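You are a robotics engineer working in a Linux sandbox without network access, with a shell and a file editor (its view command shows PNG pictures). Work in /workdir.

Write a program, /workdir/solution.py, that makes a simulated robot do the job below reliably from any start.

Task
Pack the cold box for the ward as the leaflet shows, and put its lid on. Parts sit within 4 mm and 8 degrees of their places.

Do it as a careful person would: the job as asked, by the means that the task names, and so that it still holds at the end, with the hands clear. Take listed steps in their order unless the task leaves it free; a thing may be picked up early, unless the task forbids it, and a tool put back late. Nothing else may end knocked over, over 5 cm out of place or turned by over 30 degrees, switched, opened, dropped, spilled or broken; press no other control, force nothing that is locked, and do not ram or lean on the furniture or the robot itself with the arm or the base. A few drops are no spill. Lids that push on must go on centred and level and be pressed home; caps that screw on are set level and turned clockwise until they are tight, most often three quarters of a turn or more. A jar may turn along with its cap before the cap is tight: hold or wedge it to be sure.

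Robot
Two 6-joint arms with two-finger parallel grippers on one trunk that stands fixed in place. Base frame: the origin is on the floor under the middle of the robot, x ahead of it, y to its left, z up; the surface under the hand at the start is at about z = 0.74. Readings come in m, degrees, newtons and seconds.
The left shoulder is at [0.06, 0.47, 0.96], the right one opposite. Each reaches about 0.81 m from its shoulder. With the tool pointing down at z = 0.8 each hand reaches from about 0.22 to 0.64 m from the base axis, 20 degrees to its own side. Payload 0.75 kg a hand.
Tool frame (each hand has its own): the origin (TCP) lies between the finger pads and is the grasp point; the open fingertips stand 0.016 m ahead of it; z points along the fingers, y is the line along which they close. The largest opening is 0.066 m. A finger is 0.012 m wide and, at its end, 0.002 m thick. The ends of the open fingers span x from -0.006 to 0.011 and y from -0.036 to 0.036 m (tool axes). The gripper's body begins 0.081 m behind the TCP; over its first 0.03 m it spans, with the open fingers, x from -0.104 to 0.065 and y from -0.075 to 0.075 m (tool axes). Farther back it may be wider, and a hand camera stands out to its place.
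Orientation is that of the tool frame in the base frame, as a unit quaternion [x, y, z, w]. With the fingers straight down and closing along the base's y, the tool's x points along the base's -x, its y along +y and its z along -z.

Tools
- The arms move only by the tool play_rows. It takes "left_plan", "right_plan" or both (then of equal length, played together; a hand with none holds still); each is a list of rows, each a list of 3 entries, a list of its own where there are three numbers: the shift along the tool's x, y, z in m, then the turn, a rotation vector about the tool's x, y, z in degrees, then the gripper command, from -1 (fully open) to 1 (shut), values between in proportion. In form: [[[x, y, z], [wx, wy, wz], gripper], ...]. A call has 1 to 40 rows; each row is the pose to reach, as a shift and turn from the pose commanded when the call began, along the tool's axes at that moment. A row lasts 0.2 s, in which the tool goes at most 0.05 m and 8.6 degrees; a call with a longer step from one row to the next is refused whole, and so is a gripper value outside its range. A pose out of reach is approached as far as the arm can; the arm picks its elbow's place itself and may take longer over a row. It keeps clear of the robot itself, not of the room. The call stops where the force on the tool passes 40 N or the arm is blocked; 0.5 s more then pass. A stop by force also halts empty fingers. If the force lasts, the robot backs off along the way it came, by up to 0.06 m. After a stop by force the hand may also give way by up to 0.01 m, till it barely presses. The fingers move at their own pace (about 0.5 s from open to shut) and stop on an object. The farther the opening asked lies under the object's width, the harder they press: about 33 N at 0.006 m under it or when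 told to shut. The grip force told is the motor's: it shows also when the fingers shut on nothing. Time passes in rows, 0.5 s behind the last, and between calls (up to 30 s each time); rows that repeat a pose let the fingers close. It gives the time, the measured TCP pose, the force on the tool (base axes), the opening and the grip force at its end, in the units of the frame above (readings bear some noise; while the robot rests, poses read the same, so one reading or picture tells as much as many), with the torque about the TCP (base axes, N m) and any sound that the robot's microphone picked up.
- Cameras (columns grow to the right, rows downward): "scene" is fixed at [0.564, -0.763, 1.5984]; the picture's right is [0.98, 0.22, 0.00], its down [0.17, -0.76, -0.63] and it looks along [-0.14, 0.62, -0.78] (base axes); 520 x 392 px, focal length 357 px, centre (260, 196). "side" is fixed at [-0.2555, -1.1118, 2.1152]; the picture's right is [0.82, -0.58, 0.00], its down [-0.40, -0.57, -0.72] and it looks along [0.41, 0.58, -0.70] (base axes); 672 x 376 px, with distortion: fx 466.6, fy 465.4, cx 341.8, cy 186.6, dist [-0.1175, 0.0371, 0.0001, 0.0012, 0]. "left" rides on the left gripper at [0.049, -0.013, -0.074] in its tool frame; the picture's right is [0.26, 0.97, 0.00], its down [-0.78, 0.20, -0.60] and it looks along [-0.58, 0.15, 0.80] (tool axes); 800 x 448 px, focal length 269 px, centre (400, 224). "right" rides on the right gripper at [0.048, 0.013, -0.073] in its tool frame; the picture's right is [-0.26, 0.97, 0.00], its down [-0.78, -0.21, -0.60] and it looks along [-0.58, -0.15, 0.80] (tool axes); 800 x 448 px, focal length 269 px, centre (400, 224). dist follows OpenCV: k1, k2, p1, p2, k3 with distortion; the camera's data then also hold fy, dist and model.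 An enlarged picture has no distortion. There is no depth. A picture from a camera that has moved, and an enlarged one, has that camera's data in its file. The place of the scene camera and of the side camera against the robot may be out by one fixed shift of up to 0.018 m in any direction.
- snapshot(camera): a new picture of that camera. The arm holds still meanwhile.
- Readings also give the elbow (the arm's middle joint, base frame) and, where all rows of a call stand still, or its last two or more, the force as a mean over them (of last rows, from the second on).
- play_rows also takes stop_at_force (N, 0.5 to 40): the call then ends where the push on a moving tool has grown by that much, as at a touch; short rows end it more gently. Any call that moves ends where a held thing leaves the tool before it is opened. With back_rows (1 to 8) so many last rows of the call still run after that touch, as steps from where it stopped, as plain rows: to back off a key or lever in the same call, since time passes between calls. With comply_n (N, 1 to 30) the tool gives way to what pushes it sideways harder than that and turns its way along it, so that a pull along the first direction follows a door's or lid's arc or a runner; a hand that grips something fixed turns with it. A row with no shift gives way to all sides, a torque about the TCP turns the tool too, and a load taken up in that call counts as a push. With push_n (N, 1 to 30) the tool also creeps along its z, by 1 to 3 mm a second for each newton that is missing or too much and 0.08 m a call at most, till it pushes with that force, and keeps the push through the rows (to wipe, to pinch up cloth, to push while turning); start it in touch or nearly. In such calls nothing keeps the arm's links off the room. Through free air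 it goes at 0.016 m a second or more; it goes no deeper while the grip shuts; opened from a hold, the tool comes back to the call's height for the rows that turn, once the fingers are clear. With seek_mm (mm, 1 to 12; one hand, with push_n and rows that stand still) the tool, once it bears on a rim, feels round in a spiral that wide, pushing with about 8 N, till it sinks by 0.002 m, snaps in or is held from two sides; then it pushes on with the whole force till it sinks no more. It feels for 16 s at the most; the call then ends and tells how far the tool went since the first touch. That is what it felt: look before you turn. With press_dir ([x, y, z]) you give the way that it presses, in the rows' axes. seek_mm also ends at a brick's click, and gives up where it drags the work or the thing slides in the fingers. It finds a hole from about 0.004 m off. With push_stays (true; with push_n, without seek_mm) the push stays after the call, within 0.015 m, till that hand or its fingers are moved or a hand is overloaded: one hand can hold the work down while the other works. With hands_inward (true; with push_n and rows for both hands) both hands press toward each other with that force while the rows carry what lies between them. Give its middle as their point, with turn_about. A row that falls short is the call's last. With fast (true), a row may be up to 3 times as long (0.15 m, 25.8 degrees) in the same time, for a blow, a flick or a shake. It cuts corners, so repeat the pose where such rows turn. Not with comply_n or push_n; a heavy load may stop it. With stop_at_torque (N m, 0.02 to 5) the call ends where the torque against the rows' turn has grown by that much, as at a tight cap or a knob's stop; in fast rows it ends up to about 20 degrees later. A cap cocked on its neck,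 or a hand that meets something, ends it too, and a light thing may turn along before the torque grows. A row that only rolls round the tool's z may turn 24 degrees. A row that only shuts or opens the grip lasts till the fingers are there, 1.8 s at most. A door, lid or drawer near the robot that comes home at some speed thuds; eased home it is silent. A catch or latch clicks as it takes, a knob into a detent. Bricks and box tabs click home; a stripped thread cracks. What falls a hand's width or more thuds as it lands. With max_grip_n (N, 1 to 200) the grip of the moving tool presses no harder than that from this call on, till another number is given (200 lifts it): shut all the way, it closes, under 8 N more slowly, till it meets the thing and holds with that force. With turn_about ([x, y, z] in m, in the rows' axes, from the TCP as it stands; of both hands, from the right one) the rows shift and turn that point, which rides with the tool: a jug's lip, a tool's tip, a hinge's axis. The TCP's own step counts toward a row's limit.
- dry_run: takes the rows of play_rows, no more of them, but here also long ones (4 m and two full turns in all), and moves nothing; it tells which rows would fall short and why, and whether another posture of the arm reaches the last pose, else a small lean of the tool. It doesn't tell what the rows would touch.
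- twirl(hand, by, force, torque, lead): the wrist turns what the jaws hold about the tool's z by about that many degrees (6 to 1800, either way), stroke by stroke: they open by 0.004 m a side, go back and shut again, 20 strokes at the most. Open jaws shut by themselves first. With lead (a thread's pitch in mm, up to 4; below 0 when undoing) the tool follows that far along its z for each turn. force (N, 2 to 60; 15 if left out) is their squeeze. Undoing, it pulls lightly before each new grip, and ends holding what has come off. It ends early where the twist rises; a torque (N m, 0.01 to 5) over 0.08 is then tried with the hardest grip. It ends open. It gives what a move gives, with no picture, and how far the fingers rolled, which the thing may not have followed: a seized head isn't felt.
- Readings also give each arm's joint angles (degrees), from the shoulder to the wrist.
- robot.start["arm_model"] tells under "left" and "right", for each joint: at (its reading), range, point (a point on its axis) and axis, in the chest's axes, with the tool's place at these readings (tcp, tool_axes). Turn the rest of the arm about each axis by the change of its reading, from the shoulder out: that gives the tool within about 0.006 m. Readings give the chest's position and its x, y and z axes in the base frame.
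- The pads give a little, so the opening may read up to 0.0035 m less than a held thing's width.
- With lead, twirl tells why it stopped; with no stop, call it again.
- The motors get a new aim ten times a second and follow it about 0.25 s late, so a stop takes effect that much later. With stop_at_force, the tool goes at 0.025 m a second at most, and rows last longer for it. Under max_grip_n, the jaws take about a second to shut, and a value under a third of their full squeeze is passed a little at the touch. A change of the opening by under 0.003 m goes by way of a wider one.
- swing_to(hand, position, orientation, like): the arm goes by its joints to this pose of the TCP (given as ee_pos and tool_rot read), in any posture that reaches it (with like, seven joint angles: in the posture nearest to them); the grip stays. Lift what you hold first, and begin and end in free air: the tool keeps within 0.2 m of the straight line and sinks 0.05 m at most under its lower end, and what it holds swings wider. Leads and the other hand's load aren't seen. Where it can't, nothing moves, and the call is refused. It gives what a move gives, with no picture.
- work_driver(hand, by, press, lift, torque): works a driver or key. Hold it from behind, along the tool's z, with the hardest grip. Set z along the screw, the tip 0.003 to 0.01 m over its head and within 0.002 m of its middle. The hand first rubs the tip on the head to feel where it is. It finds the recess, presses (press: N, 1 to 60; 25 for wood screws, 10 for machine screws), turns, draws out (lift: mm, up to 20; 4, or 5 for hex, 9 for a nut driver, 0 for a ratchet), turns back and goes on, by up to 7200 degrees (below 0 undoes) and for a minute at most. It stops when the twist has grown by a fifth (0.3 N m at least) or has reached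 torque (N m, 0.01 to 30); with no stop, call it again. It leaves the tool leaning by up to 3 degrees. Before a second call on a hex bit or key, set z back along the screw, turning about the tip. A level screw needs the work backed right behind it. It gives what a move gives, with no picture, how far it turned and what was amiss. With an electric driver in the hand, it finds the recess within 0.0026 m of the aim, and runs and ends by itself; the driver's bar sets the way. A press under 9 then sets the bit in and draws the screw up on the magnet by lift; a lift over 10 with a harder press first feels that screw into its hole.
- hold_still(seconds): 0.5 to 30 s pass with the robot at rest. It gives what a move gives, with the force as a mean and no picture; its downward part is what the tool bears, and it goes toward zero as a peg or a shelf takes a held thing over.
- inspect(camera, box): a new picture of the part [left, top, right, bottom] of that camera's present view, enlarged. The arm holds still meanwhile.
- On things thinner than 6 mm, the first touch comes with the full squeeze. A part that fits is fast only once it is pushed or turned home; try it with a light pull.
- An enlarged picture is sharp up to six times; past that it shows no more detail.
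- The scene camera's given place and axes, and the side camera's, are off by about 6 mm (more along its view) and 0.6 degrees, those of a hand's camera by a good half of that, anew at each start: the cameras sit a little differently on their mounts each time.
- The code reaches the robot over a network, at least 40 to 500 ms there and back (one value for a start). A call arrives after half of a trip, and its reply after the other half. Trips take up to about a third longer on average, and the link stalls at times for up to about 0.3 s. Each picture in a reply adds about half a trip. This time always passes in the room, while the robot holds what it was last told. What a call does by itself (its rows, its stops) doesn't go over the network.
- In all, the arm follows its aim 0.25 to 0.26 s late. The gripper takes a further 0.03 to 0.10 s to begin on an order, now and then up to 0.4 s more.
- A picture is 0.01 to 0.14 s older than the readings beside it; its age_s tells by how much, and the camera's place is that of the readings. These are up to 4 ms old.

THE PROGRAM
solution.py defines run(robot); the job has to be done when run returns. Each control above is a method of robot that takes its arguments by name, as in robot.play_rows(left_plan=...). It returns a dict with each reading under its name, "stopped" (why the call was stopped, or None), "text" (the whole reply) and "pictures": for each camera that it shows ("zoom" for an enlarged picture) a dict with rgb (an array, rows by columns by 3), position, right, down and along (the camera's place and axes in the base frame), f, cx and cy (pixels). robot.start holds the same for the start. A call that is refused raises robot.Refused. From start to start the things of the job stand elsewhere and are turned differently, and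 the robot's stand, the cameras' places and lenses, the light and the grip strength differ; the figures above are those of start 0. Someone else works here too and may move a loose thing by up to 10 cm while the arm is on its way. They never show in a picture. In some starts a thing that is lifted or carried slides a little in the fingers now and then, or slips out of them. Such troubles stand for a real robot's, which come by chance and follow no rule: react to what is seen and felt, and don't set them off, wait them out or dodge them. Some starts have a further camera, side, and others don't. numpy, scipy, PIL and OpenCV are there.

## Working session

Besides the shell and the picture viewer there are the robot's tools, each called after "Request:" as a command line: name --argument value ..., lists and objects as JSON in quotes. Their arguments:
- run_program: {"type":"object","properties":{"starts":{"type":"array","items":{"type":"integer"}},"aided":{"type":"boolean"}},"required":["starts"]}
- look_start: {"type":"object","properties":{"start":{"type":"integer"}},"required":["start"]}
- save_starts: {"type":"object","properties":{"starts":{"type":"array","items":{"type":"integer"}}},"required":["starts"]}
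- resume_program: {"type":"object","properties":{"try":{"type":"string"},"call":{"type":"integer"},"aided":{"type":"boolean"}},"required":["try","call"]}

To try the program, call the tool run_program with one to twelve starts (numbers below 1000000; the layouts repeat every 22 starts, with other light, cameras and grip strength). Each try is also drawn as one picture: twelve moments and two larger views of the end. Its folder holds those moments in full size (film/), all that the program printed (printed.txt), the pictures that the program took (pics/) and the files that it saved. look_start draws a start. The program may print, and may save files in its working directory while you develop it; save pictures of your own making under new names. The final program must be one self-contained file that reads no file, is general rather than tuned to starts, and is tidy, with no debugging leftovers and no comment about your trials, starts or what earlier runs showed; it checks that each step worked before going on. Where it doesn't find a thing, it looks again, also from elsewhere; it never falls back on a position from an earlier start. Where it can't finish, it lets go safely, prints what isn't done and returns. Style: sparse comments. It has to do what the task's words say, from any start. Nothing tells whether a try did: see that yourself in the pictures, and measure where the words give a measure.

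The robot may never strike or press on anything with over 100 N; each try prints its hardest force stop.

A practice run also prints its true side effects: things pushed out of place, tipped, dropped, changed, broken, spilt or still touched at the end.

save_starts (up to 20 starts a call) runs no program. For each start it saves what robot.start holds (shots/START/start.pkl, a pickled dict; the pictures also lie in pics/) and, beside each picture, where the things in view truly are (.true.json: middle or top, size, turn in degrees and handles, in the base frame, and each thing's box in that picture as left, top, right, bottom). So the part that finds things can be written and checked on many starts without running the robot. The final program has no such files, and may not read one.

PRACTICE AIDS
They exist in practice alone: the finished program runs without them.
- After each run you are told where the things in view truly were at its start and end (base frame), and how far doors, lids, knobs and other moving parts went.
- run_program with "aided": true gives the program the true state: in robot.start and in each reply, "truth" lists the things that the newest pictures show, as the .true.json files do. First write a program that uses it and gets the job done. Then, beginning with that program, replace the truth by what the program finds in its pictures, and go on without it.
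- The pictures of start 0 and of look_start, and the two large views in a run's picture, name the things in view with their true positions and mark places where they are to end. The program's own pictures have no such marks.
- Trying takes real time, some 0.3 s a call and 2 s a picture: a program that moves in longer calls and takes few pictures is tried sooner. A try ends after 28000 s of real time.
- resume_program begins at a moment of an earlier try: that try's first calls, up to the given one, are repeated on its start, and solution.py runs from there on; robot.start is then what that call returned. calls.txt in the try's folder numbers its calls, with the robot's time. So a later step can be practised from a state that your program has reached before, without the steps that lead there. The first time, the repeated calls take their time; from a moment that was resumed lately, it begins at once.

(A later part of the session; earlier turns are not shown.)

```bash
cd /workdir && cat src/c_parts.py src/d_arm.py
```

```text
# ---------------------------------------------------------------- the hand and the parts

DOWN = rot("y", 180)
PAD_X = 0.003
TIPS = corners((-0.002, 0, 0.015), (0.009, 0, 0.015))[[0, -1]]
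BODY = [corners((-0.033, -0.077, -0.102), (0.033, 0.077, -0.074)),
        corners((0.03, -0.036, -0.115), (0.067, 0.036, -0.066)),
        corners((-0.104, -0.026, -0.138), (-0.033, 0.026, -0.092)),
        corners((-0.036, -0.036, -0.24), (0.036, 0.036, -0.1))]
BODY_POINTS = np.vstack([lattice(C, n) for C, n in zip(BODY, [(4, 9, 2), (3, 4, 3), (4, 3, 3), (3, 3, 5)])])
HAND_BALLS = [(0, 0, -0.01), (0, 0, -0.15), (0.045, 0, -0.09), (-0.078, 0, -0.115)] + [(0, y, z) for y in (-0.05, 0, 0.05) for z in (-0.05, -0.09)]
WEDGE = np.array([p for x0, x1 in ((-0.021, -0.001), (0.018, 0.0086)) for y0, y1 in ((0.003, -0.0008), (0.0235, 0.0006))
                  for p in ((x0, y0, -0.037), (x1, y1, 0.0145))])
KNUCKLE = corners((-0.027, 0.003, -0.078), (0.022, 0.0265, -0.036))
LUMP = np.array([(0.018 + x, y, z - 0.049) for x, z, _ in ring(0.0115, 0, 8) for y in (0.004, 0.0265)])
FINGER_POINTS = np.vstack([lattice(WEDGE, (4, 2, 9)), lattice(KNUCKLE, (4, 3, 3)), LUMP])


def both_fingers(P, opening):
    return [(P + [0, opening / 2, 0]) * [1, side, 1] for side in (1, -1)]


def finger_solids(opening):
    return [planes(P) for C in (WEDGE, KNUCKLE, LUMP) for P in both_fingers(C, opening)]


def hand_points(opening):
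    return np.vstack(both_fingers(FINGER_POINTS, opening) + [BODY_POINTS])


def fingertips(opening):
    edges = [Edge(P, "black", keep=lambda P: P[:, 2] > -0.012) for P in both_fingers(np.array(
        [(x, y, 0.014) for x in (-0.00095, 0.0086) for y in (-0.00075, 0.00045)]
        + [(-0.0124, 0.0022, -0.02), (0.0141, 0.0022, -0.02), (-0.015, 0.0161, -0.02), (0.0151, 0.0161, -0.02)]), opening)]
    return Shape(edges, [], (0, 0, 0))


class Kind(Shape):
    """A part's looks and bulk, and how it is held. Its frame has the origin in the middle of its foot."""

    def __init__(self, name, count, edges, slabs, markers, paint, turns, spots, lowest, pitches, lying=None):
        self.slabs = np.array([s + (0.0,) * (7 - len(s)) for s in slabs])
        outlines = [prism(*s, n=3) for s in self.slabs]
        self.points = np.unique(np.vstack(outlines).round(4), axis=0)
        self.foot = self.points[self.points[:, 2] == 0]
        self.height, self.radius = self.points[:, 2].max(), norm(self.points[:, :2], axis=1).max()
        self.skin = np.vstack([lattice(corners(P.min(0), P.max(0)), 2 + (np.ptp(P, axis=0) / 0.02).astype(int)) for P in outlines])
        super().__init__(edges, [planes(P) for P in outlines], (0, 0, 0.7 * self.height))
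        self.name, self.count, self.markers, self.paint, self.turns = name, count, markers.split(), paint, turns
        self.rests = [np.eye(4)] + ([] if lying is None else [lying @ pose((0, 0, -self.height / 2))])
        self.widths = np.array([width for _, width in spots])
        self.pitches, self.round = np.asarray(pitches, float), len(spots) > 16
        G = np.array([T for T, _ in spots])[:, None] @ DOWN @ rot("y", -self.pitches) @ pose((-PAD_X, 0, -0.005))
        self.grasps = raised(G, np.maximum(lowest - xf(G, TIPS)[..., 2].min(-1), 0) - 0.02 * (np.abs(self.pitches) > 110))
        usable = [[distance(xf(g, hand_points(w + 0.012)), self.slabs).min() > 0.001 for g in row]
                  for row, w in zip(self.grasps, self.widths)]
        self.effort = np.where(usable, (G[..., 2, 1] / 0.09) ** 2, np.inf)

    def levelled(self, T):
        """The nearest pose in which the part rests on level ground."""
        up = T[2, :3]
        down = unit(up * [1, 1, 0]) if self.turns > 2 and abs(up[2]) < 0.7 else np.sign(up) * (np.abs(up) == np.abs(up).max())
        return turned(T, self.centre, down, UP)

    def squared(self, hold, point):
        """A pose in the hand after the pads have centred the part at this point of it."""
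        across = hold[1, :3]
        hold = turned(hold, point, unit(across * [1, 1, 0] if self.round else np.rint(across * [1, 1, 0])), np.array([0.0, 1, 0]))
        return shifted(hold, xf(hold, point) * [0, -1, 0])


def around(z, width, step):
    return [(at(0, 0, z, a), width) for a in range(0, 360, step)]


def outward(n=40):
    return ring(1.0, 0.0, n)


TILTS, ALL_TILTS = np.arange(-52.5, 53, 7.5), np.arange(-135, 136, 7.5)
RIM, FLOOR, RIBS, FOAM, SOCKET, PLUG = 0.1, 0.016, 0.068, 0.0298, 0.022, 0.008
HOLES, SLOT = [(0.03, 0.03), (-0.03, 0.03), (-0.03, -0.03)], (0.03, -0.03)
SHELL = prism(0.106, 0.076, 0, RIM, 0.014)
PACK_BODY = filleted(0.0098, 0.057, 0, 0.0566, 0.005, 0.0046)
LOGGER_BODY = filleted(0.015, 0.006, 0, 0.06, 0.0029, 0.0022)
FOAM_BODY = prism(0.0625, 0.0585, 0, FOAM, 0.0078)
POST = np.vstack([drum(0.0079, FOAM, 0.0705), ring(0.0064, 0.072)])
PACK_CAP = np.vstack([drum(0.0084, 0.0566, 0.0715), ring(0.0074, 0.0725)])
VIAL_CAP = np.vstack([drum(0.011, 0.055, 0.0573), ring(0.0103, 0.058)])
HANDLE = np.vstack([prism(0.0358, 0.0083, 0.0435, 0.0455), prism(0.0353, 0.0078, 0.045, 0.046),
                    prism(0.0342, 0.0065, 0.0222, 0.04)])

BOX = Kind(
    "cold box", 1,
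    [Edge(SHELL, "blue"), Edge(rounded(0.0921, 0.0622, 0.0002, RIM)[::-1], "blue", "grey", UP)],
    [(0.008, 0.062, 0, RIM, 0, x, 0) for x in (-0.098, 0.098)] + [(0.092, 0.008, 0, RIM, 0, 0, y) for y in (-0.068, 0.068)]
    + [(0.008, 0.008, 0, RIM, 0.008, x, y) for x in (-0.096, 0.096) for y in (-0.066, 0.066)] + [(0.09, 0.06, 0, FLOOR)],
    "blue", [(SHELL, 1), (rounded(0.092, 0.062, 0.001, RIM), 0)], 2,
    [(at(x, y, 0.086, a), 0.016) for x in (-0.04, 0, 0.04) for y in (-0.068, 0.068) for a in (0, 180)]
    + [(at(x, 0, 0.086, a), 0.016) for x in (-0.098, 0.098) for a in (90, 270)], 0.076, np.arange(-30, 31, 7.5))
PACK = Kind(
    "cool pack", 2,
    [Edge(PACK_BODY, "glossy cyan", keep=lambda P: P[:, 2] > 0.045, glossy=True),
     Edge(PACK_BODY, "glossy cyan", keep=lambda P: P[:, 2] <= 0.045, glossy=True, extra=True),
     Edge(PACK_CAP, "grey", "glossy cyan|board", extra=True)]
    + [Edge(PACK_CAP, "grey", "grey", shade=s, extra=True) for s in (1, -1)],
    [(0.0099, 0.057, 0, 0.0566, 0.005), (0.0084, 0.0084, 0.0566, 0.074, 0.0084)],
    "cyan", [(PACK_BODY, 1), (PACK_CAP, 0)], 2, around(0.066, 0.0168, 15), 0.0585, np.arange(-90, 91, 7.5),
    pose((0, 0, 0.01)) @ rot("y", 90))
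INSERT = Kind(
    "vial insert", 1,
    [Edge(FOAM_BODY, "foam"), Edge(POST, "white", "foam"), Edge(rounded(0.01924, 0.0086, 0.0024, 0.03, *SLOT), "yellow", None, UP, line=True)]
    + [Edge(ring(0.016, FOAM, 40, *xy), "foam", "foam", UP, shade=-1) for xy in HOLES],
    [(0.0625, 0.0585, 0, FOAM, 0.0078), (0.0079, 0.0079, FOAM, 0.072, 0.0079)],
    "dark foam", [(FOAM_BODY, 1), (POST, 0), (rounded(0.02, 0.012, 0.002, FOAM, 0.03, -0.034), 0)], 1,
    around(0.057, 0.0158, 15), 0.04, TILTS)
VIAL = Kind(
    "vial", 3,
    [Edge(VIAL_CAP, "orange"), Edge(ring(0.0151, 0.0262), "orange", "grey", outward(), extra=True),
     Edge(ring(0.0151, 0.0363)[::-1], "orange", "grey", outward()[::-1], extra=True)],
    [(0.015, 0.015, 0, 0.042, 0.015), (0.0103, 0.0103, 0.042, 0.058, 0.0103)],
    "orange", [(drum(0.015, 0, 0.026), 0), (drum(0.015, 0.026, 0.036), 1), (drum(0.015, 0.036, 0.042), 0), (VIAL_CAP, 1)], 24,
    around(0.036, 0.03, 15), SOCKET + 0.003, ALL_TILTS, pose((0, 0, 0.015)) @ rot("y", 90))
LOGGER = Kind(
    "logger", 1, [Edge(LOGGER_BODY, "yellow")], [(0.015, 0.006, 0, 0.06, 0.0029)], "yellow", [(LOGGER_BODY, 1)], 2,
    [(at(0, 0, 0.046, a), 0.03 if a % 180 else 0.012) for a in range(0, 360, 90)], SOCKET + 0.008, ALL_TILTS,
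    pose((0, 0, 0.006)) @ rot("x", -90))
LID = Kind(
    "lid", 1,
    [Edge(rounded(0.106, 0.076, 0.014, 0.0222), "white", None, UP, shade=1), Edge(HANDLE, "blue"),
     Edge(prism(0.106, 0.076, 0.0085, 0.0222, 0.014), "grey", "board|blue", extra=True)],
    [(0.106, 0.076, PLUG, 0.0222, 0.014), (0.0342, 0.0065, 0.0222, 0.046), (0.088, 0.058, 0, PLUG)],
    "blue", [(HANDLE, 1)], 2, [(T @ rot("x", a), w) for T, w in around(0.035, 0.014, 180) for a in (0, -7, 7, -14, 14)], 0.026, np.arange(-37.5, 38, 7.5))
KINDS = [BOX, LID, INSERT, PACK, VIAL, LOGGER]


class Part:
    def __init__(self, kind, T):
        self.kind, self.T = kind, T
        self.seat = self.in_box = self.seen = None
        self.misses, self.redone = np.zeros(kind.effort.shape), 0

    @property
    def centre(self):
        return xf(self.T, (0, 0, self.kind.height / 2))

    def solids(self, grow=0.0):
        return moved(self.T, self.kind.solids, grow)


# ---------------------------------------------------------------- finding parts

def in_work_area(P):
    return (P[..., 0] > 0.2) & (P[..., 0] < 0.8) & (np.abs(P[..., 1]) < 0.8)


def open_pixels(view, z, others):
    """Where the picture shows the work area at this height with nothing known in front of it."""
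    w, h = view.size // 5
    uv = (np.stack(np.meshgrid(np.arange(w), np.arange(h)), -1).reshape(-1, 2) + 0.5) * view.size / (w, h) - 0.5
    P = view.on_plane(uv, z)
    ok = in_work_area(P)
    ok[ok] = ~hidden(view.eye, P[ok], view.blockers + list(others))
    return cv2.resize(ok.reshape(h, w).astype(np.float32), tuple(view.size), interpolation=cv2.INTER_LINEAR) > 0.9


def match(view, kind, signed, poses):
    """Slides each pose till its painted silhouette covers the kind's colour; gives (score, pose), best first."""
    uv = np.vstack([view.project(xf(T, P)) for T in poses[::2] for P, _ in kind.paint])
    middle, half = (uv.min(0) + uv.max(0)) / 2, min(np.ptp(uv, axis=0).max() / 2, 500)
    k = min(1.0, 20 / half)
    n, slide = int(2 * half * k) + 10, int(0.7 * half * k) + 2
    origin = middle * k - n / 2
    small = cv2.resize(signed, None, fx=k, fy=k, interpolation=cv2.INTER_AREA)
    shift = np.c_[np.eye(2), slide - origin - (k - 1) / 2]
    window = cv2.warpAffine(small, shift, (n + 2 * slide,) * 2)
    out = []
    for T in poses:
        paint = np.zeros((n, n), np.uint8)
        for P, value in kind.paint[::1 if xf(inv(T), view.eye)[2] > 0.03 else -1]:
            outline = np.clip(view.project(xf(T, P)) * k - origin, -500, 500)
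            cv2.fillConvexPoly(paint, cv2.convexHull((outline * 16).astype(np.int32)), value, shift=4)
        template = 2.0 * paint.astype(np.float32) - cv2.dilate(paint, np.ones((7, 7)))
        scores = cv2.matchTemplate(window, template, cv2.TM_CCORR) / max(np.abs(template).sum(), 1)
        _, score, _, place = cv2.minMaxLoc(scores)
        c = xf(T, kind.centre)
        out.append((score, shifted(T, view.on_plane(view.project(c) + (np.array(place) - slide) / k, c[2]) - c)))
    return sorted(out, key=lambda x: -x[0])


def blobs(view, kind, others, z):
    """Patches of a kind's colour that are about its size: where they are, and a map that is positive on them."""
    free = open_pixels(view, z - 0.01, others)
    size = np.prod(np.sort(np.ptp(next(P for P, value in kind.paint if value), axis=0))[1:])
    for marker in kind.markers:
        signed = (2 * view.colour(marker) - 1) * free
        mask = cv2.morphologyEx((signed > 0).astype(np.uint8), cv2.MORPH_CLOSE, np.ones((3, 3)))
        _, _, stats, centres = cv2.connectedComponentsWithStats(mask)
        for i in 1 + np.argsort(-stats[1:, 4])[:10]:
            p = view.on_plane(centres[i], z)
            if stats[i, 4] >= 25 and 0.08 < stats[i, 4] * (view.depth(p) / view.f) ** 2 / size < 6:
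                yield p, signed


def spot(view, kind, others=(), level=TABLE + 0.003, tilt=2.5):
    """Fits of the parts of one kind that a picture shows, apart from the solids known."""
    info, found = spread(0.02, 0.002 * tilt, tilt, 10), []
    for p, signed in blobs(view, kind, others, level + kind.height / 2):
        if any(norm(xf(F.T, kind.centre) - p) < kind.radius + 0.02 for F in found):
            continue
        for _ in range(3 if kind is BOX else 1):
            poses = [at(p[0], p[1], level, yaw) @ rest for rest in kind.rests
                     for yaw in range(0, 360 // (kind.turns if rest is kind.rests[0] else 1), 15)]
            guesses = match(view, kind, signed, poses)
            p = guesses[0][1][:3, 3]
        tried, fits = [], []
        for score, T in guesses:
            if score > max(0.25, guesses[0][0] - 0.2) and len(tried) < 4 and all(gap(T, U)[1] > 40 for U in tried):
                tried.append(T)
                fits.append(fit([view], kind, T, info, others, 0.003 + 0.15 * kind.radius))
        fits = [F for F in fits if F.good(0.55, 8 + kind.radius * view.f / view.depth(p) / 3)]
        if fits:
            found.append(max(fits, key=lambda F: F.merit))
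    return found


# ---------------------------------------------------------------- the arms

UPPER, FOREARM, HAND = np.array([0.06, 0.0, 0.3]), 0.3, 0.1998
BEND = np.degrees(np.arctan2(UPPER[0], UPPER[2]))
JOINTS = "zyyzyz"
LONGEST = 0.602

# What may differ between the read and the true arm: joint zeros, give under load, and the hand's seat.
DOUBTS = np.array([0.7, 1.0, 1.0, 3.0, 3.0, 3.0] + [1.0, 1.0, 1.5, 1.5] + [0.004] * 3 + [0.008] * 3)

# How far a held part may have slid and swung, where the search for it begins, and the trust in what it finds.
LOAD_DOUBTS = [(0.0008, 0.5, 0.004, [0], 1.0), (0.002, 1.5, 0.007, [0], 0.9), (0.008, 10, 0.014, [0, -12, 12, -27, 27], 0.7)]


class Stuck(Exception):
    pass


class Slipped(Exception):
    pass


def links(shoulder, q):
    """Frames behind each joint, and the tool's."""
    T, out = pose(shoulder), []
    for i, step in enumerate([(0, 0, 0), UPPER, (0, 0, 0), (0, 0, FOREARM), (0, 0, 0), (0, 0, HAND)]):
        T = T @ rot(JOINTS[i], q[..., i])
        out.append(T)
        T = T @ pose(step)
    return out + [T]


def joints(shoulder, T):
    """Joint angles for tool poses, drawn in where they lie too far out, and how far that is."""
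    w = T[..., :3, 3] - HAND * T[..., :3, 2] - shoulder
    r, z, a = np.hypot(w[..., 0], w[..., 1]), w[..., 2], norm(UPPER)
    short = np.maximum(r - np.sqrt(np.maximum(LONGEST ** 2 - z * z, 0.01)), 0)
    r = r - short
    e = np.arccos(np.clip((r * r + z * z - a * a - FOREARM ** 2) / (2 * a * FOREARM), -1, 1))
    lean = np.arctan2(r, z) - np.arctan2(FOREARM * np.sin(e), a + FOREARM * np.cos(e))
    turn, lean, e = np.degrees([np.arctan2(w[..., 1], w[..., 0]), lean, e])
    M = rot("y", -lean - e) @ rot("z", -turn) @ T
    wrist = np.degrees([np.arctan2(M[..., 1, 2], M[..., 0, 2]), np.arccos(np.clip(M[..., 2, 2], -1, 1)),
                        np.arctan2(M[..., 2, 1], -M[..., 2, 0])])
    return np.stack([turn, lean - BEND, e + BEND, *wrist], -1), short


def strain(q, short):
    """How awkward postures are; infinite where they will not do."""
    elbow, roll, pitch, spin = q[..., 2], np.abs(q[..., 3]), q[..., 4], np.abs(q[..., 5])
    cost = ((np.maximum(55 - elbow, 0) / 18) ** 2 + (np.maximum(42 - pitch, 0) / 14) ** 2 + (roll / 70) ** 2
            + (spin / 200) ** 2 + (np.maximum(spin - 145, 0) / 15) ** 2 + (np.maximum(pitch - 105, 0) / 10) ** 2)
    fine = (short == 0) & (elbow < 150) & (pitch > 14) & (pitch < 120) & (roll < 130) & (spin < 166) & (np.abs(q[..., 0]) < 115)
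    return np.where(fine, cost, np.inf)


def loads(q):
    """Gravity's lever on shoulder, elbow, forearm and wrist, about 1 at the most."""
    s1, s2 = np.sin(np.radians(q[..., 1] + BEND)), np.sin(np.radians(q[..., 1] + q[..., 2]))
    c2, (_, _, _, s3, s4, _), (_, _, _, c3, c4, _) = (np.cos(np.radians(q[..., 1] + q[..., 2])),
                                                     np.moveaxis(np.sin(np.radians(q)), -1, 0), np.moveaxis(np.cos(np.radians(q)), -1, 0))
    out = s2 * c4 + c2 * c3 * s4
    return np.stack([0.62 * s1 + 0.42 * s2 + 0.07 * out, 0.9 * s2 + 0.15 * out, -s2 * s3 * s4, s2 * c3 * c4 + c2 * s4], -1)


def ease(n):
    t = np.arange(1, n + 1) / n
    return t * t * (3 - 2 * t)


class Arm:
    def __init__(self, robot, side):
        start = robot.start
        self.robot, self.side, self.sign = robot, side, 1 if side == "left" else -1
        self.shoulder = np.add(start["chest position"], start["arm_model"][side]["point"][1])
        self.errors = np.zeros(len(DOUBTS))
        self.held = self.hold = self.hold_seen = self.pinch = None
        self.read(start)
        self.aperture = self.opening
        self.given_mount = inv(self.nominal(self.q)) @ camera_pose(start["pictures"][side])
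        self.mount = self.given_mount
        self.lens = View(start["pictures"][side])
        self.home = self.solve(self.station(0.34, 0.5, 1.02, -90, -10))[0]
        self.play = np.zeros(6)
        self.aim = self.nominal(self.order(self.q, self.play))

    def nominal(self, q):
        return links(self.shoulder, q)[-1]

    def station(self, x, y, z, yaw, pitch):
        """A tool pose given for the left arm, mirrored for the right."""
        return at(x, y * self.sign, z, yaw * self.sign) @ DOWN @ rot("y", -pitch)

    def body(self, q=None):
        """Centres of balls of about 0.03 m that fill the forearm and the hand."""
        frames = links(self.shoulder, self.q if q is None else q)
        forearm = [(0, 0, z) for z in np.arange(0, FOREARM + 0.01, 0.05)]
        return np.concatenate([xf(frames[2], forearm), xf(frames[-1], HAND_BALLS)], -2)

    def read(self, reply):
        T = pose(reply[self.side + "_ee_pos"], Rotation.from_quat(reply[self.side + "_tool_rot"]).as_matrix())
        self.settle(T)
        self.opening = reply[self.side + "_grip_width"]

    def settle(self, T):
        q, short = joints(self.shoulder, T)
        self.q, self.overreach = q, T[:3, 3] - self.nominal(q)[:3, 3]

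    def flex(self, q):
        out = self.errors[:6] + 0 * q
        out[..., 1:5] += self.errors[6:10] * loads(q)
        return out

    @property
    def seat(self):
        return pose(self.errors[10:13], expm(self.errors[13:16]))

    def true(self, q):
        return self.nominal(q + self.flex(q)) @ self.seat

    @property
    def tool(self):
        return shifted(self.true(self.q), self.overreach)

    def solve(self, T):
        """Joint readings at which the tool truly has these poses, and by how much they are out of reach."""
        bent, short = joints(self.shoulder, T @ inv(self.seat))
        return bent - self.flex(bent - self.flex(bent)), short

    def strain(self, T):
        return strain(*self.solve(T))

    def friction(self, q):
        """Sag and dead band of each joint, in degrees."""
        load = loads(q)[..., :1]
        return load * [0, 1.45, 0, 0, 0, 0] + [0, 0, 0.45, 0, 0, 0], load * [0, 0.95, 0, 0, 0, 0] + [0.3, 0, 0.5, 0.18, 0.15, 0.22]

    def order(self, q, play):
        sag, band = self.friction(q)
        return q - sag + band * play

    def send(self, poses, **options):
        D = inv(self.aim) @ np.array(poses)
        turns = Rotation.from_matrix(D[:, :3, :3]).as_rotvec(degrees=True)
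        grip = float(np.clip(1 - self.aperture / 0.033, -1, 1))
        rows = [[d[:3, 3].tolist(), w.tolist(), grip] for d, w in zip(D, turns)]
        reply = self.robot.play_rows(**{self.side + "_plan": rows}, **options)
        self.read(reply)
        self.aim = poses[-1]
        if reply["stopped"] or options:
            self.forget_aim()
        if self.held is not None and self.aperture == 0 and self.opening < 0.005:
            raise Slipped
        return reply

    def forget_aim(self):
        self.play = np.zeros(6)
        self.aim = self.nominal(self.order(self.q, self.play))

    def follow(self, path, touching=False):
        """Goes through these joint readings, leading each joint by its dead band. False if stopped on the way."""
        before, last, play, poses = self.q, self.q, self.play, [self.aim]
        for q in path:
            play = np.clip(play + (q - last) / 0.08, -1, 1)
            T, last, A = self.nominal(self.order(q, play)), q, poses[-1]
            n = int(max(np.divide(gap(A, T), (0.048, 8.3)))) + 1
            poses += [blend(A, T, (k + 1) / n) for k in range(n)]
        poses = poses[1:]
        while poses:
            n = next((k for k, T in enumerate(poses[:40]) if gap(T, self.aim)[1] > 170), 40)
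            if self.send(poses[:n])["stopped"]:
                return False
            poses = poses[n:]
        self.play = play
        if not touching:
            sag, band = self.friction(self.q)
            left = np.clip((self.order(last, play) - self.q + sag) / band, -1, 1)
            self.play = np.where(((self.q - before) * play > 0.3) & (np.abs(play) == 1), play, left)
            self.aim = self.nominal(self.order(self.q, self.play))
        return True

    def line(self, goal, step=0.012, touching=False, lead=1.0):
        """A straight line of the true tool, at about this many m a row; all but the height is done after a share lead of it."""
        start = self.tool
        t = ease(int(max(np.divide(gap(start, goal), (step, 250 * step)))) + 2)
        poses = np.array([blend(start, goal, min(s / lead, 1)) for s in t])
        poses[:, 2, 3] = start[2, 3] + t * (goal[2, 3] - start[2, 3])
        return self.trace(poses, touching)

    def trace(self, poses, touching=False):
        return self.follow(np.unwrap(np.vstack([self.q, self.solve(poses)[0]]), period=360, axis=0)[1:], touching)

    def relax(self):
        """Takes the command back to where the arm has come to rest, so that it no longer presses."""
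        A, B = self.aim, self.nominal(self.order(self.q, 0))
        n = int(max(np.divide(gap(A, B), (0.01, 4)))) + 1
        self.send([blend(A, B, t) for t in ease(n)])
        self.forget_aim()

    def press(self, force, seconds, **options):
        down = inv(self.nominal(self.q))[:3, :3] @ -UP
        return self.send([self.aim] * int(5 * seconds), push_n=force, press_dir=down.tolist(), **options)

    def reach(self, goal, within=0.001, step=0.012, tries=3, point=(0, 0, 0)):
        """Like line, with corrections till a point on the tool is where it should be."""
        for _ in range(tries):
            if not self.line(goal, step):
                return False
            if norm((xf(self.tool, point) - xf(goal, point)) * [1, 1, 0.5]) < within:
                break
        return True

    def swing(self, stations):
        """Goes by the joints through these postures."""
        Q = np.vstack([self.q, stations])
        fine = np.vstack([a + np.linspace(0, 1, 12, endpoint=False)[:, None] * (b - a) for a, b in zip(Q, Q[1:])] + [Q[-1]])
        T = self.nominal(fine)
        steps = [max(np.divide(gap(A, B), (0.042, 7.6))) for A, B in zip(T, T[1:])]
        run = np.concatenate([[0], np.cumsum(np.maximum(steps, np.abs(np.diff(fine, axis=0)).max(1) / 12) + 1e-9)])
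        n = int(run[-1]) + 4
        speed = np.cumsum(np.minimum(np.minimum(np.arange(1, n + 1) / 2, (np.arange(n, 0, -1) / 4) ** 1.5), 1))
        return self.follow(np.stack([np.interp(speed / speed[-1] * run[-1], run, x) for x in fine.T], 1))

    def grip(self, aperture):
        self.aperture = float(np.clip(aperture, 0, 0.066))
        self.send([self.aim] * 3)

    def solids(self, grow=0.0):
        return moved(self.tool, finger_solids(self.opening) + [planes(C) for C in BODY], grow)

    def picture(self):
        pic = self.robot.snapshot(camera=self.side)["pictures"][self.side]
        self.settle(camera_pose(pic) @ inv(self.given_mount))
        view = View(pic, self.tool @ self.mount)
        view.arm, view.q, view.opening = self, self.q, self.opening
        self.place(view)
        return view

    def would_see(self, q, points, solids):
        self.lens.q, self.lens.opening = q, self.opening
        self.place(self.lens)
        return self.lens.sees(points, solids)

    def place(self, view):
        """Sets a picture's pose by the present calibration."""
        T = self.true(view.q)
        view.T, view.blockers = T @ self.mount, moved(T, finger_solids(view.opening), 0.002)

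    def see_load(self, view, others):
        """Measures how the held part sits in the hand; False if the picture does not show it there."""
        kind, tool = self.held.kind, self.true(view.q)
        T = tool @ self.hold
        pinch, axes = xf(T, self.pinch), np.array([np.cross(tool[:3, 1], T[:3, 2]), tool[:3, 1], T[:3, 2]])
        lever = np.kron(np.eye(2), axes)
        lever[:3, 3:] = np.cross(pinch - xf(T, kind.centre), axes)
        best, most = None, 0
        for slide, swing, doubt, starts, trust in LOAD_DOUBTS[not self.hold_seen:]:
            doubts = [slide, 0.0006, slide, *np.radians([0.8, swing, 2 * swing if kind.round else 0.8])]
            info = lever.T @ np.diag(1 / np.square(doubts)) @ lever
            for angle in starts:
                swung = pose(pinch, expm(np.radians(angle) * axes[1])) @ pose(-pinch) @ T
                F = fit([view], kind, swung, info, others, doubt)
                pierced = distance(xf(inv(F.T) @ tool, hand_points(view.opening + 0.004)), kind.slabs).min() < -0.003
                if best is None or trust * F.merit > most and not pierced:
                    best, most = F, trust * F.merit
            if best.share > 0.8 or best.total < 20:
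                break
        if DEBUG: DEBUG("load", self, view, best)
        if best.good(0.6, 15):
            self.hold, self.hold_seen = inv(tool) @ best.T, True
        return best.good(0.6, 15) or best.total < 20

    def find_fingers(self, views):
        """Corrects the camera's mount by where its pictures show the fingertips."""
        seen = [View({"rgb": v.rgb, "f": v.f, "cx": v.c[0] + 0.5, "cy": v.c[1] + 0.5}, self.given_mount) for v in views]
        F = fit(seen, fingertips(views[0].opening), np.eye(4), spread(0.003, 0.003, 0.2, 0.2), doubt=0.006)
        if F.good(0.5, 40):
            self.mount = inv(F.T) @ self.given_mount


class Calibration:
    """Learns the arms' errors from pictures of the box, which stands level on the table."""

    def __init__(self, arms):
        self.arms, self.places, self.sightings = arms, [], []
        self.box_moved()

    def box_moved(self):
        self.fresh = True

    @property
    def box(self):
        x, y, yaw = self.places[-1]
        return at(x, y, TABLE, np.degrees(yaw))

    def add(self, view, F):
        if self.fresh:
            self.places.append(np.array([*F.T[:2, 3], np.radians(yaw_of(F.T))]))
            self.fresh = False
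        k = len(self.places) - 1
        if any(s[0] is view.arm and s[2] == k and np.abs(s[1] - view.q).max() < 7 for s in self.sightings):
            return
        lever = np.eye(6)
        lever[:3, 3:] = np.cross(np.eye(3), view.eye - xf(F.T, BOX.centre)).T
        doubt = lever @ np.linalg.inv(F.info + spread(1, 1, 90, 90)) @ lever.T + np.linalg.inv(spread(0.0012, 0.0012, 0.3, 0.3))
        turn = 180 * (abs(wrap(yaw_of(F.T) - np.degrees(self.places[k][2]))) > 90)
        self.sightings.append((view.arm, view.q, k, rot("z", turn) @ inv(F.T) @ view.T, np.linalg.inv(np.linalg.cholesky(doubt))))
        self.solve()

    def solve(self):
        m = len(DOUBTS)
        weights = np.concatenate([1 / DOUBTS ** 2] * 2 + [np.full(3 * len(self.places), 1e-3)])
        for step in range(4):
            H = np.diag(weights)
            g = -weights * np.concatenate([a.errors for a in self.arms] + [np.zeros(3 * len(self.places))])
            for arm, q, k, camera, whiten in self.sightings:
                frames = np.array(links(arm.shoulder, q + arm.flex(q)))
                tool, (x, y, yaw) = frames[-1] @ arm.seat, self.places[k]
                model, seen = tool @ arm.mount, at(x, y, TABLE, np.degrees(yaw)) @ camera
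                p, R = model[:3, 3], tool[:3, :3].T
                axes = np.array([T[:3, "xyz".index(a)] for T, a in zip(frames, JOINTS)])
                own = np.radians(np.hstack([np.cross(axes, p - frames[:6, :3, 3]), axes]))
                own = np.vstack([own, own[1:5] * loads(q)[:, None], np.hstack([R, 0 * R]), np.hstack([np.cross(R, p - tool[:3, 3]), R])])
                J, i = np.zeros((6, len(H))), m * self.arms.index(arm)
                J[:, i:i + m] = own.T
                J[:, 2 * m + 3 * k:2 * m + 3 * k + 3] = -np.array([[1, 0, 0, 0, 0, 0], [0, 1, 0, 0, 0, 0], [y - p[1], p[0] - x, 0, 0, 0, 1]]).T
                J, r = whiten @ J, whiten @ np.concatenate([seen[:3, 3] - p, logm(seen[:3, :3] @ model[:3, :3].T)])
                w = 1 / (1 + r @ r / 20) if step else 1.0
                H, g = H + w * J.T @ J, g + w * J.T @ r
            d = np.linalg.solve(H, g)
            for i, arm in enumerate(self.arms):
                arm.errors = arm.errors + d[m * i:m * i + m]
            self.places = list(np.array(self.places) + d[2 * m:].reshape(-1, 3))
```

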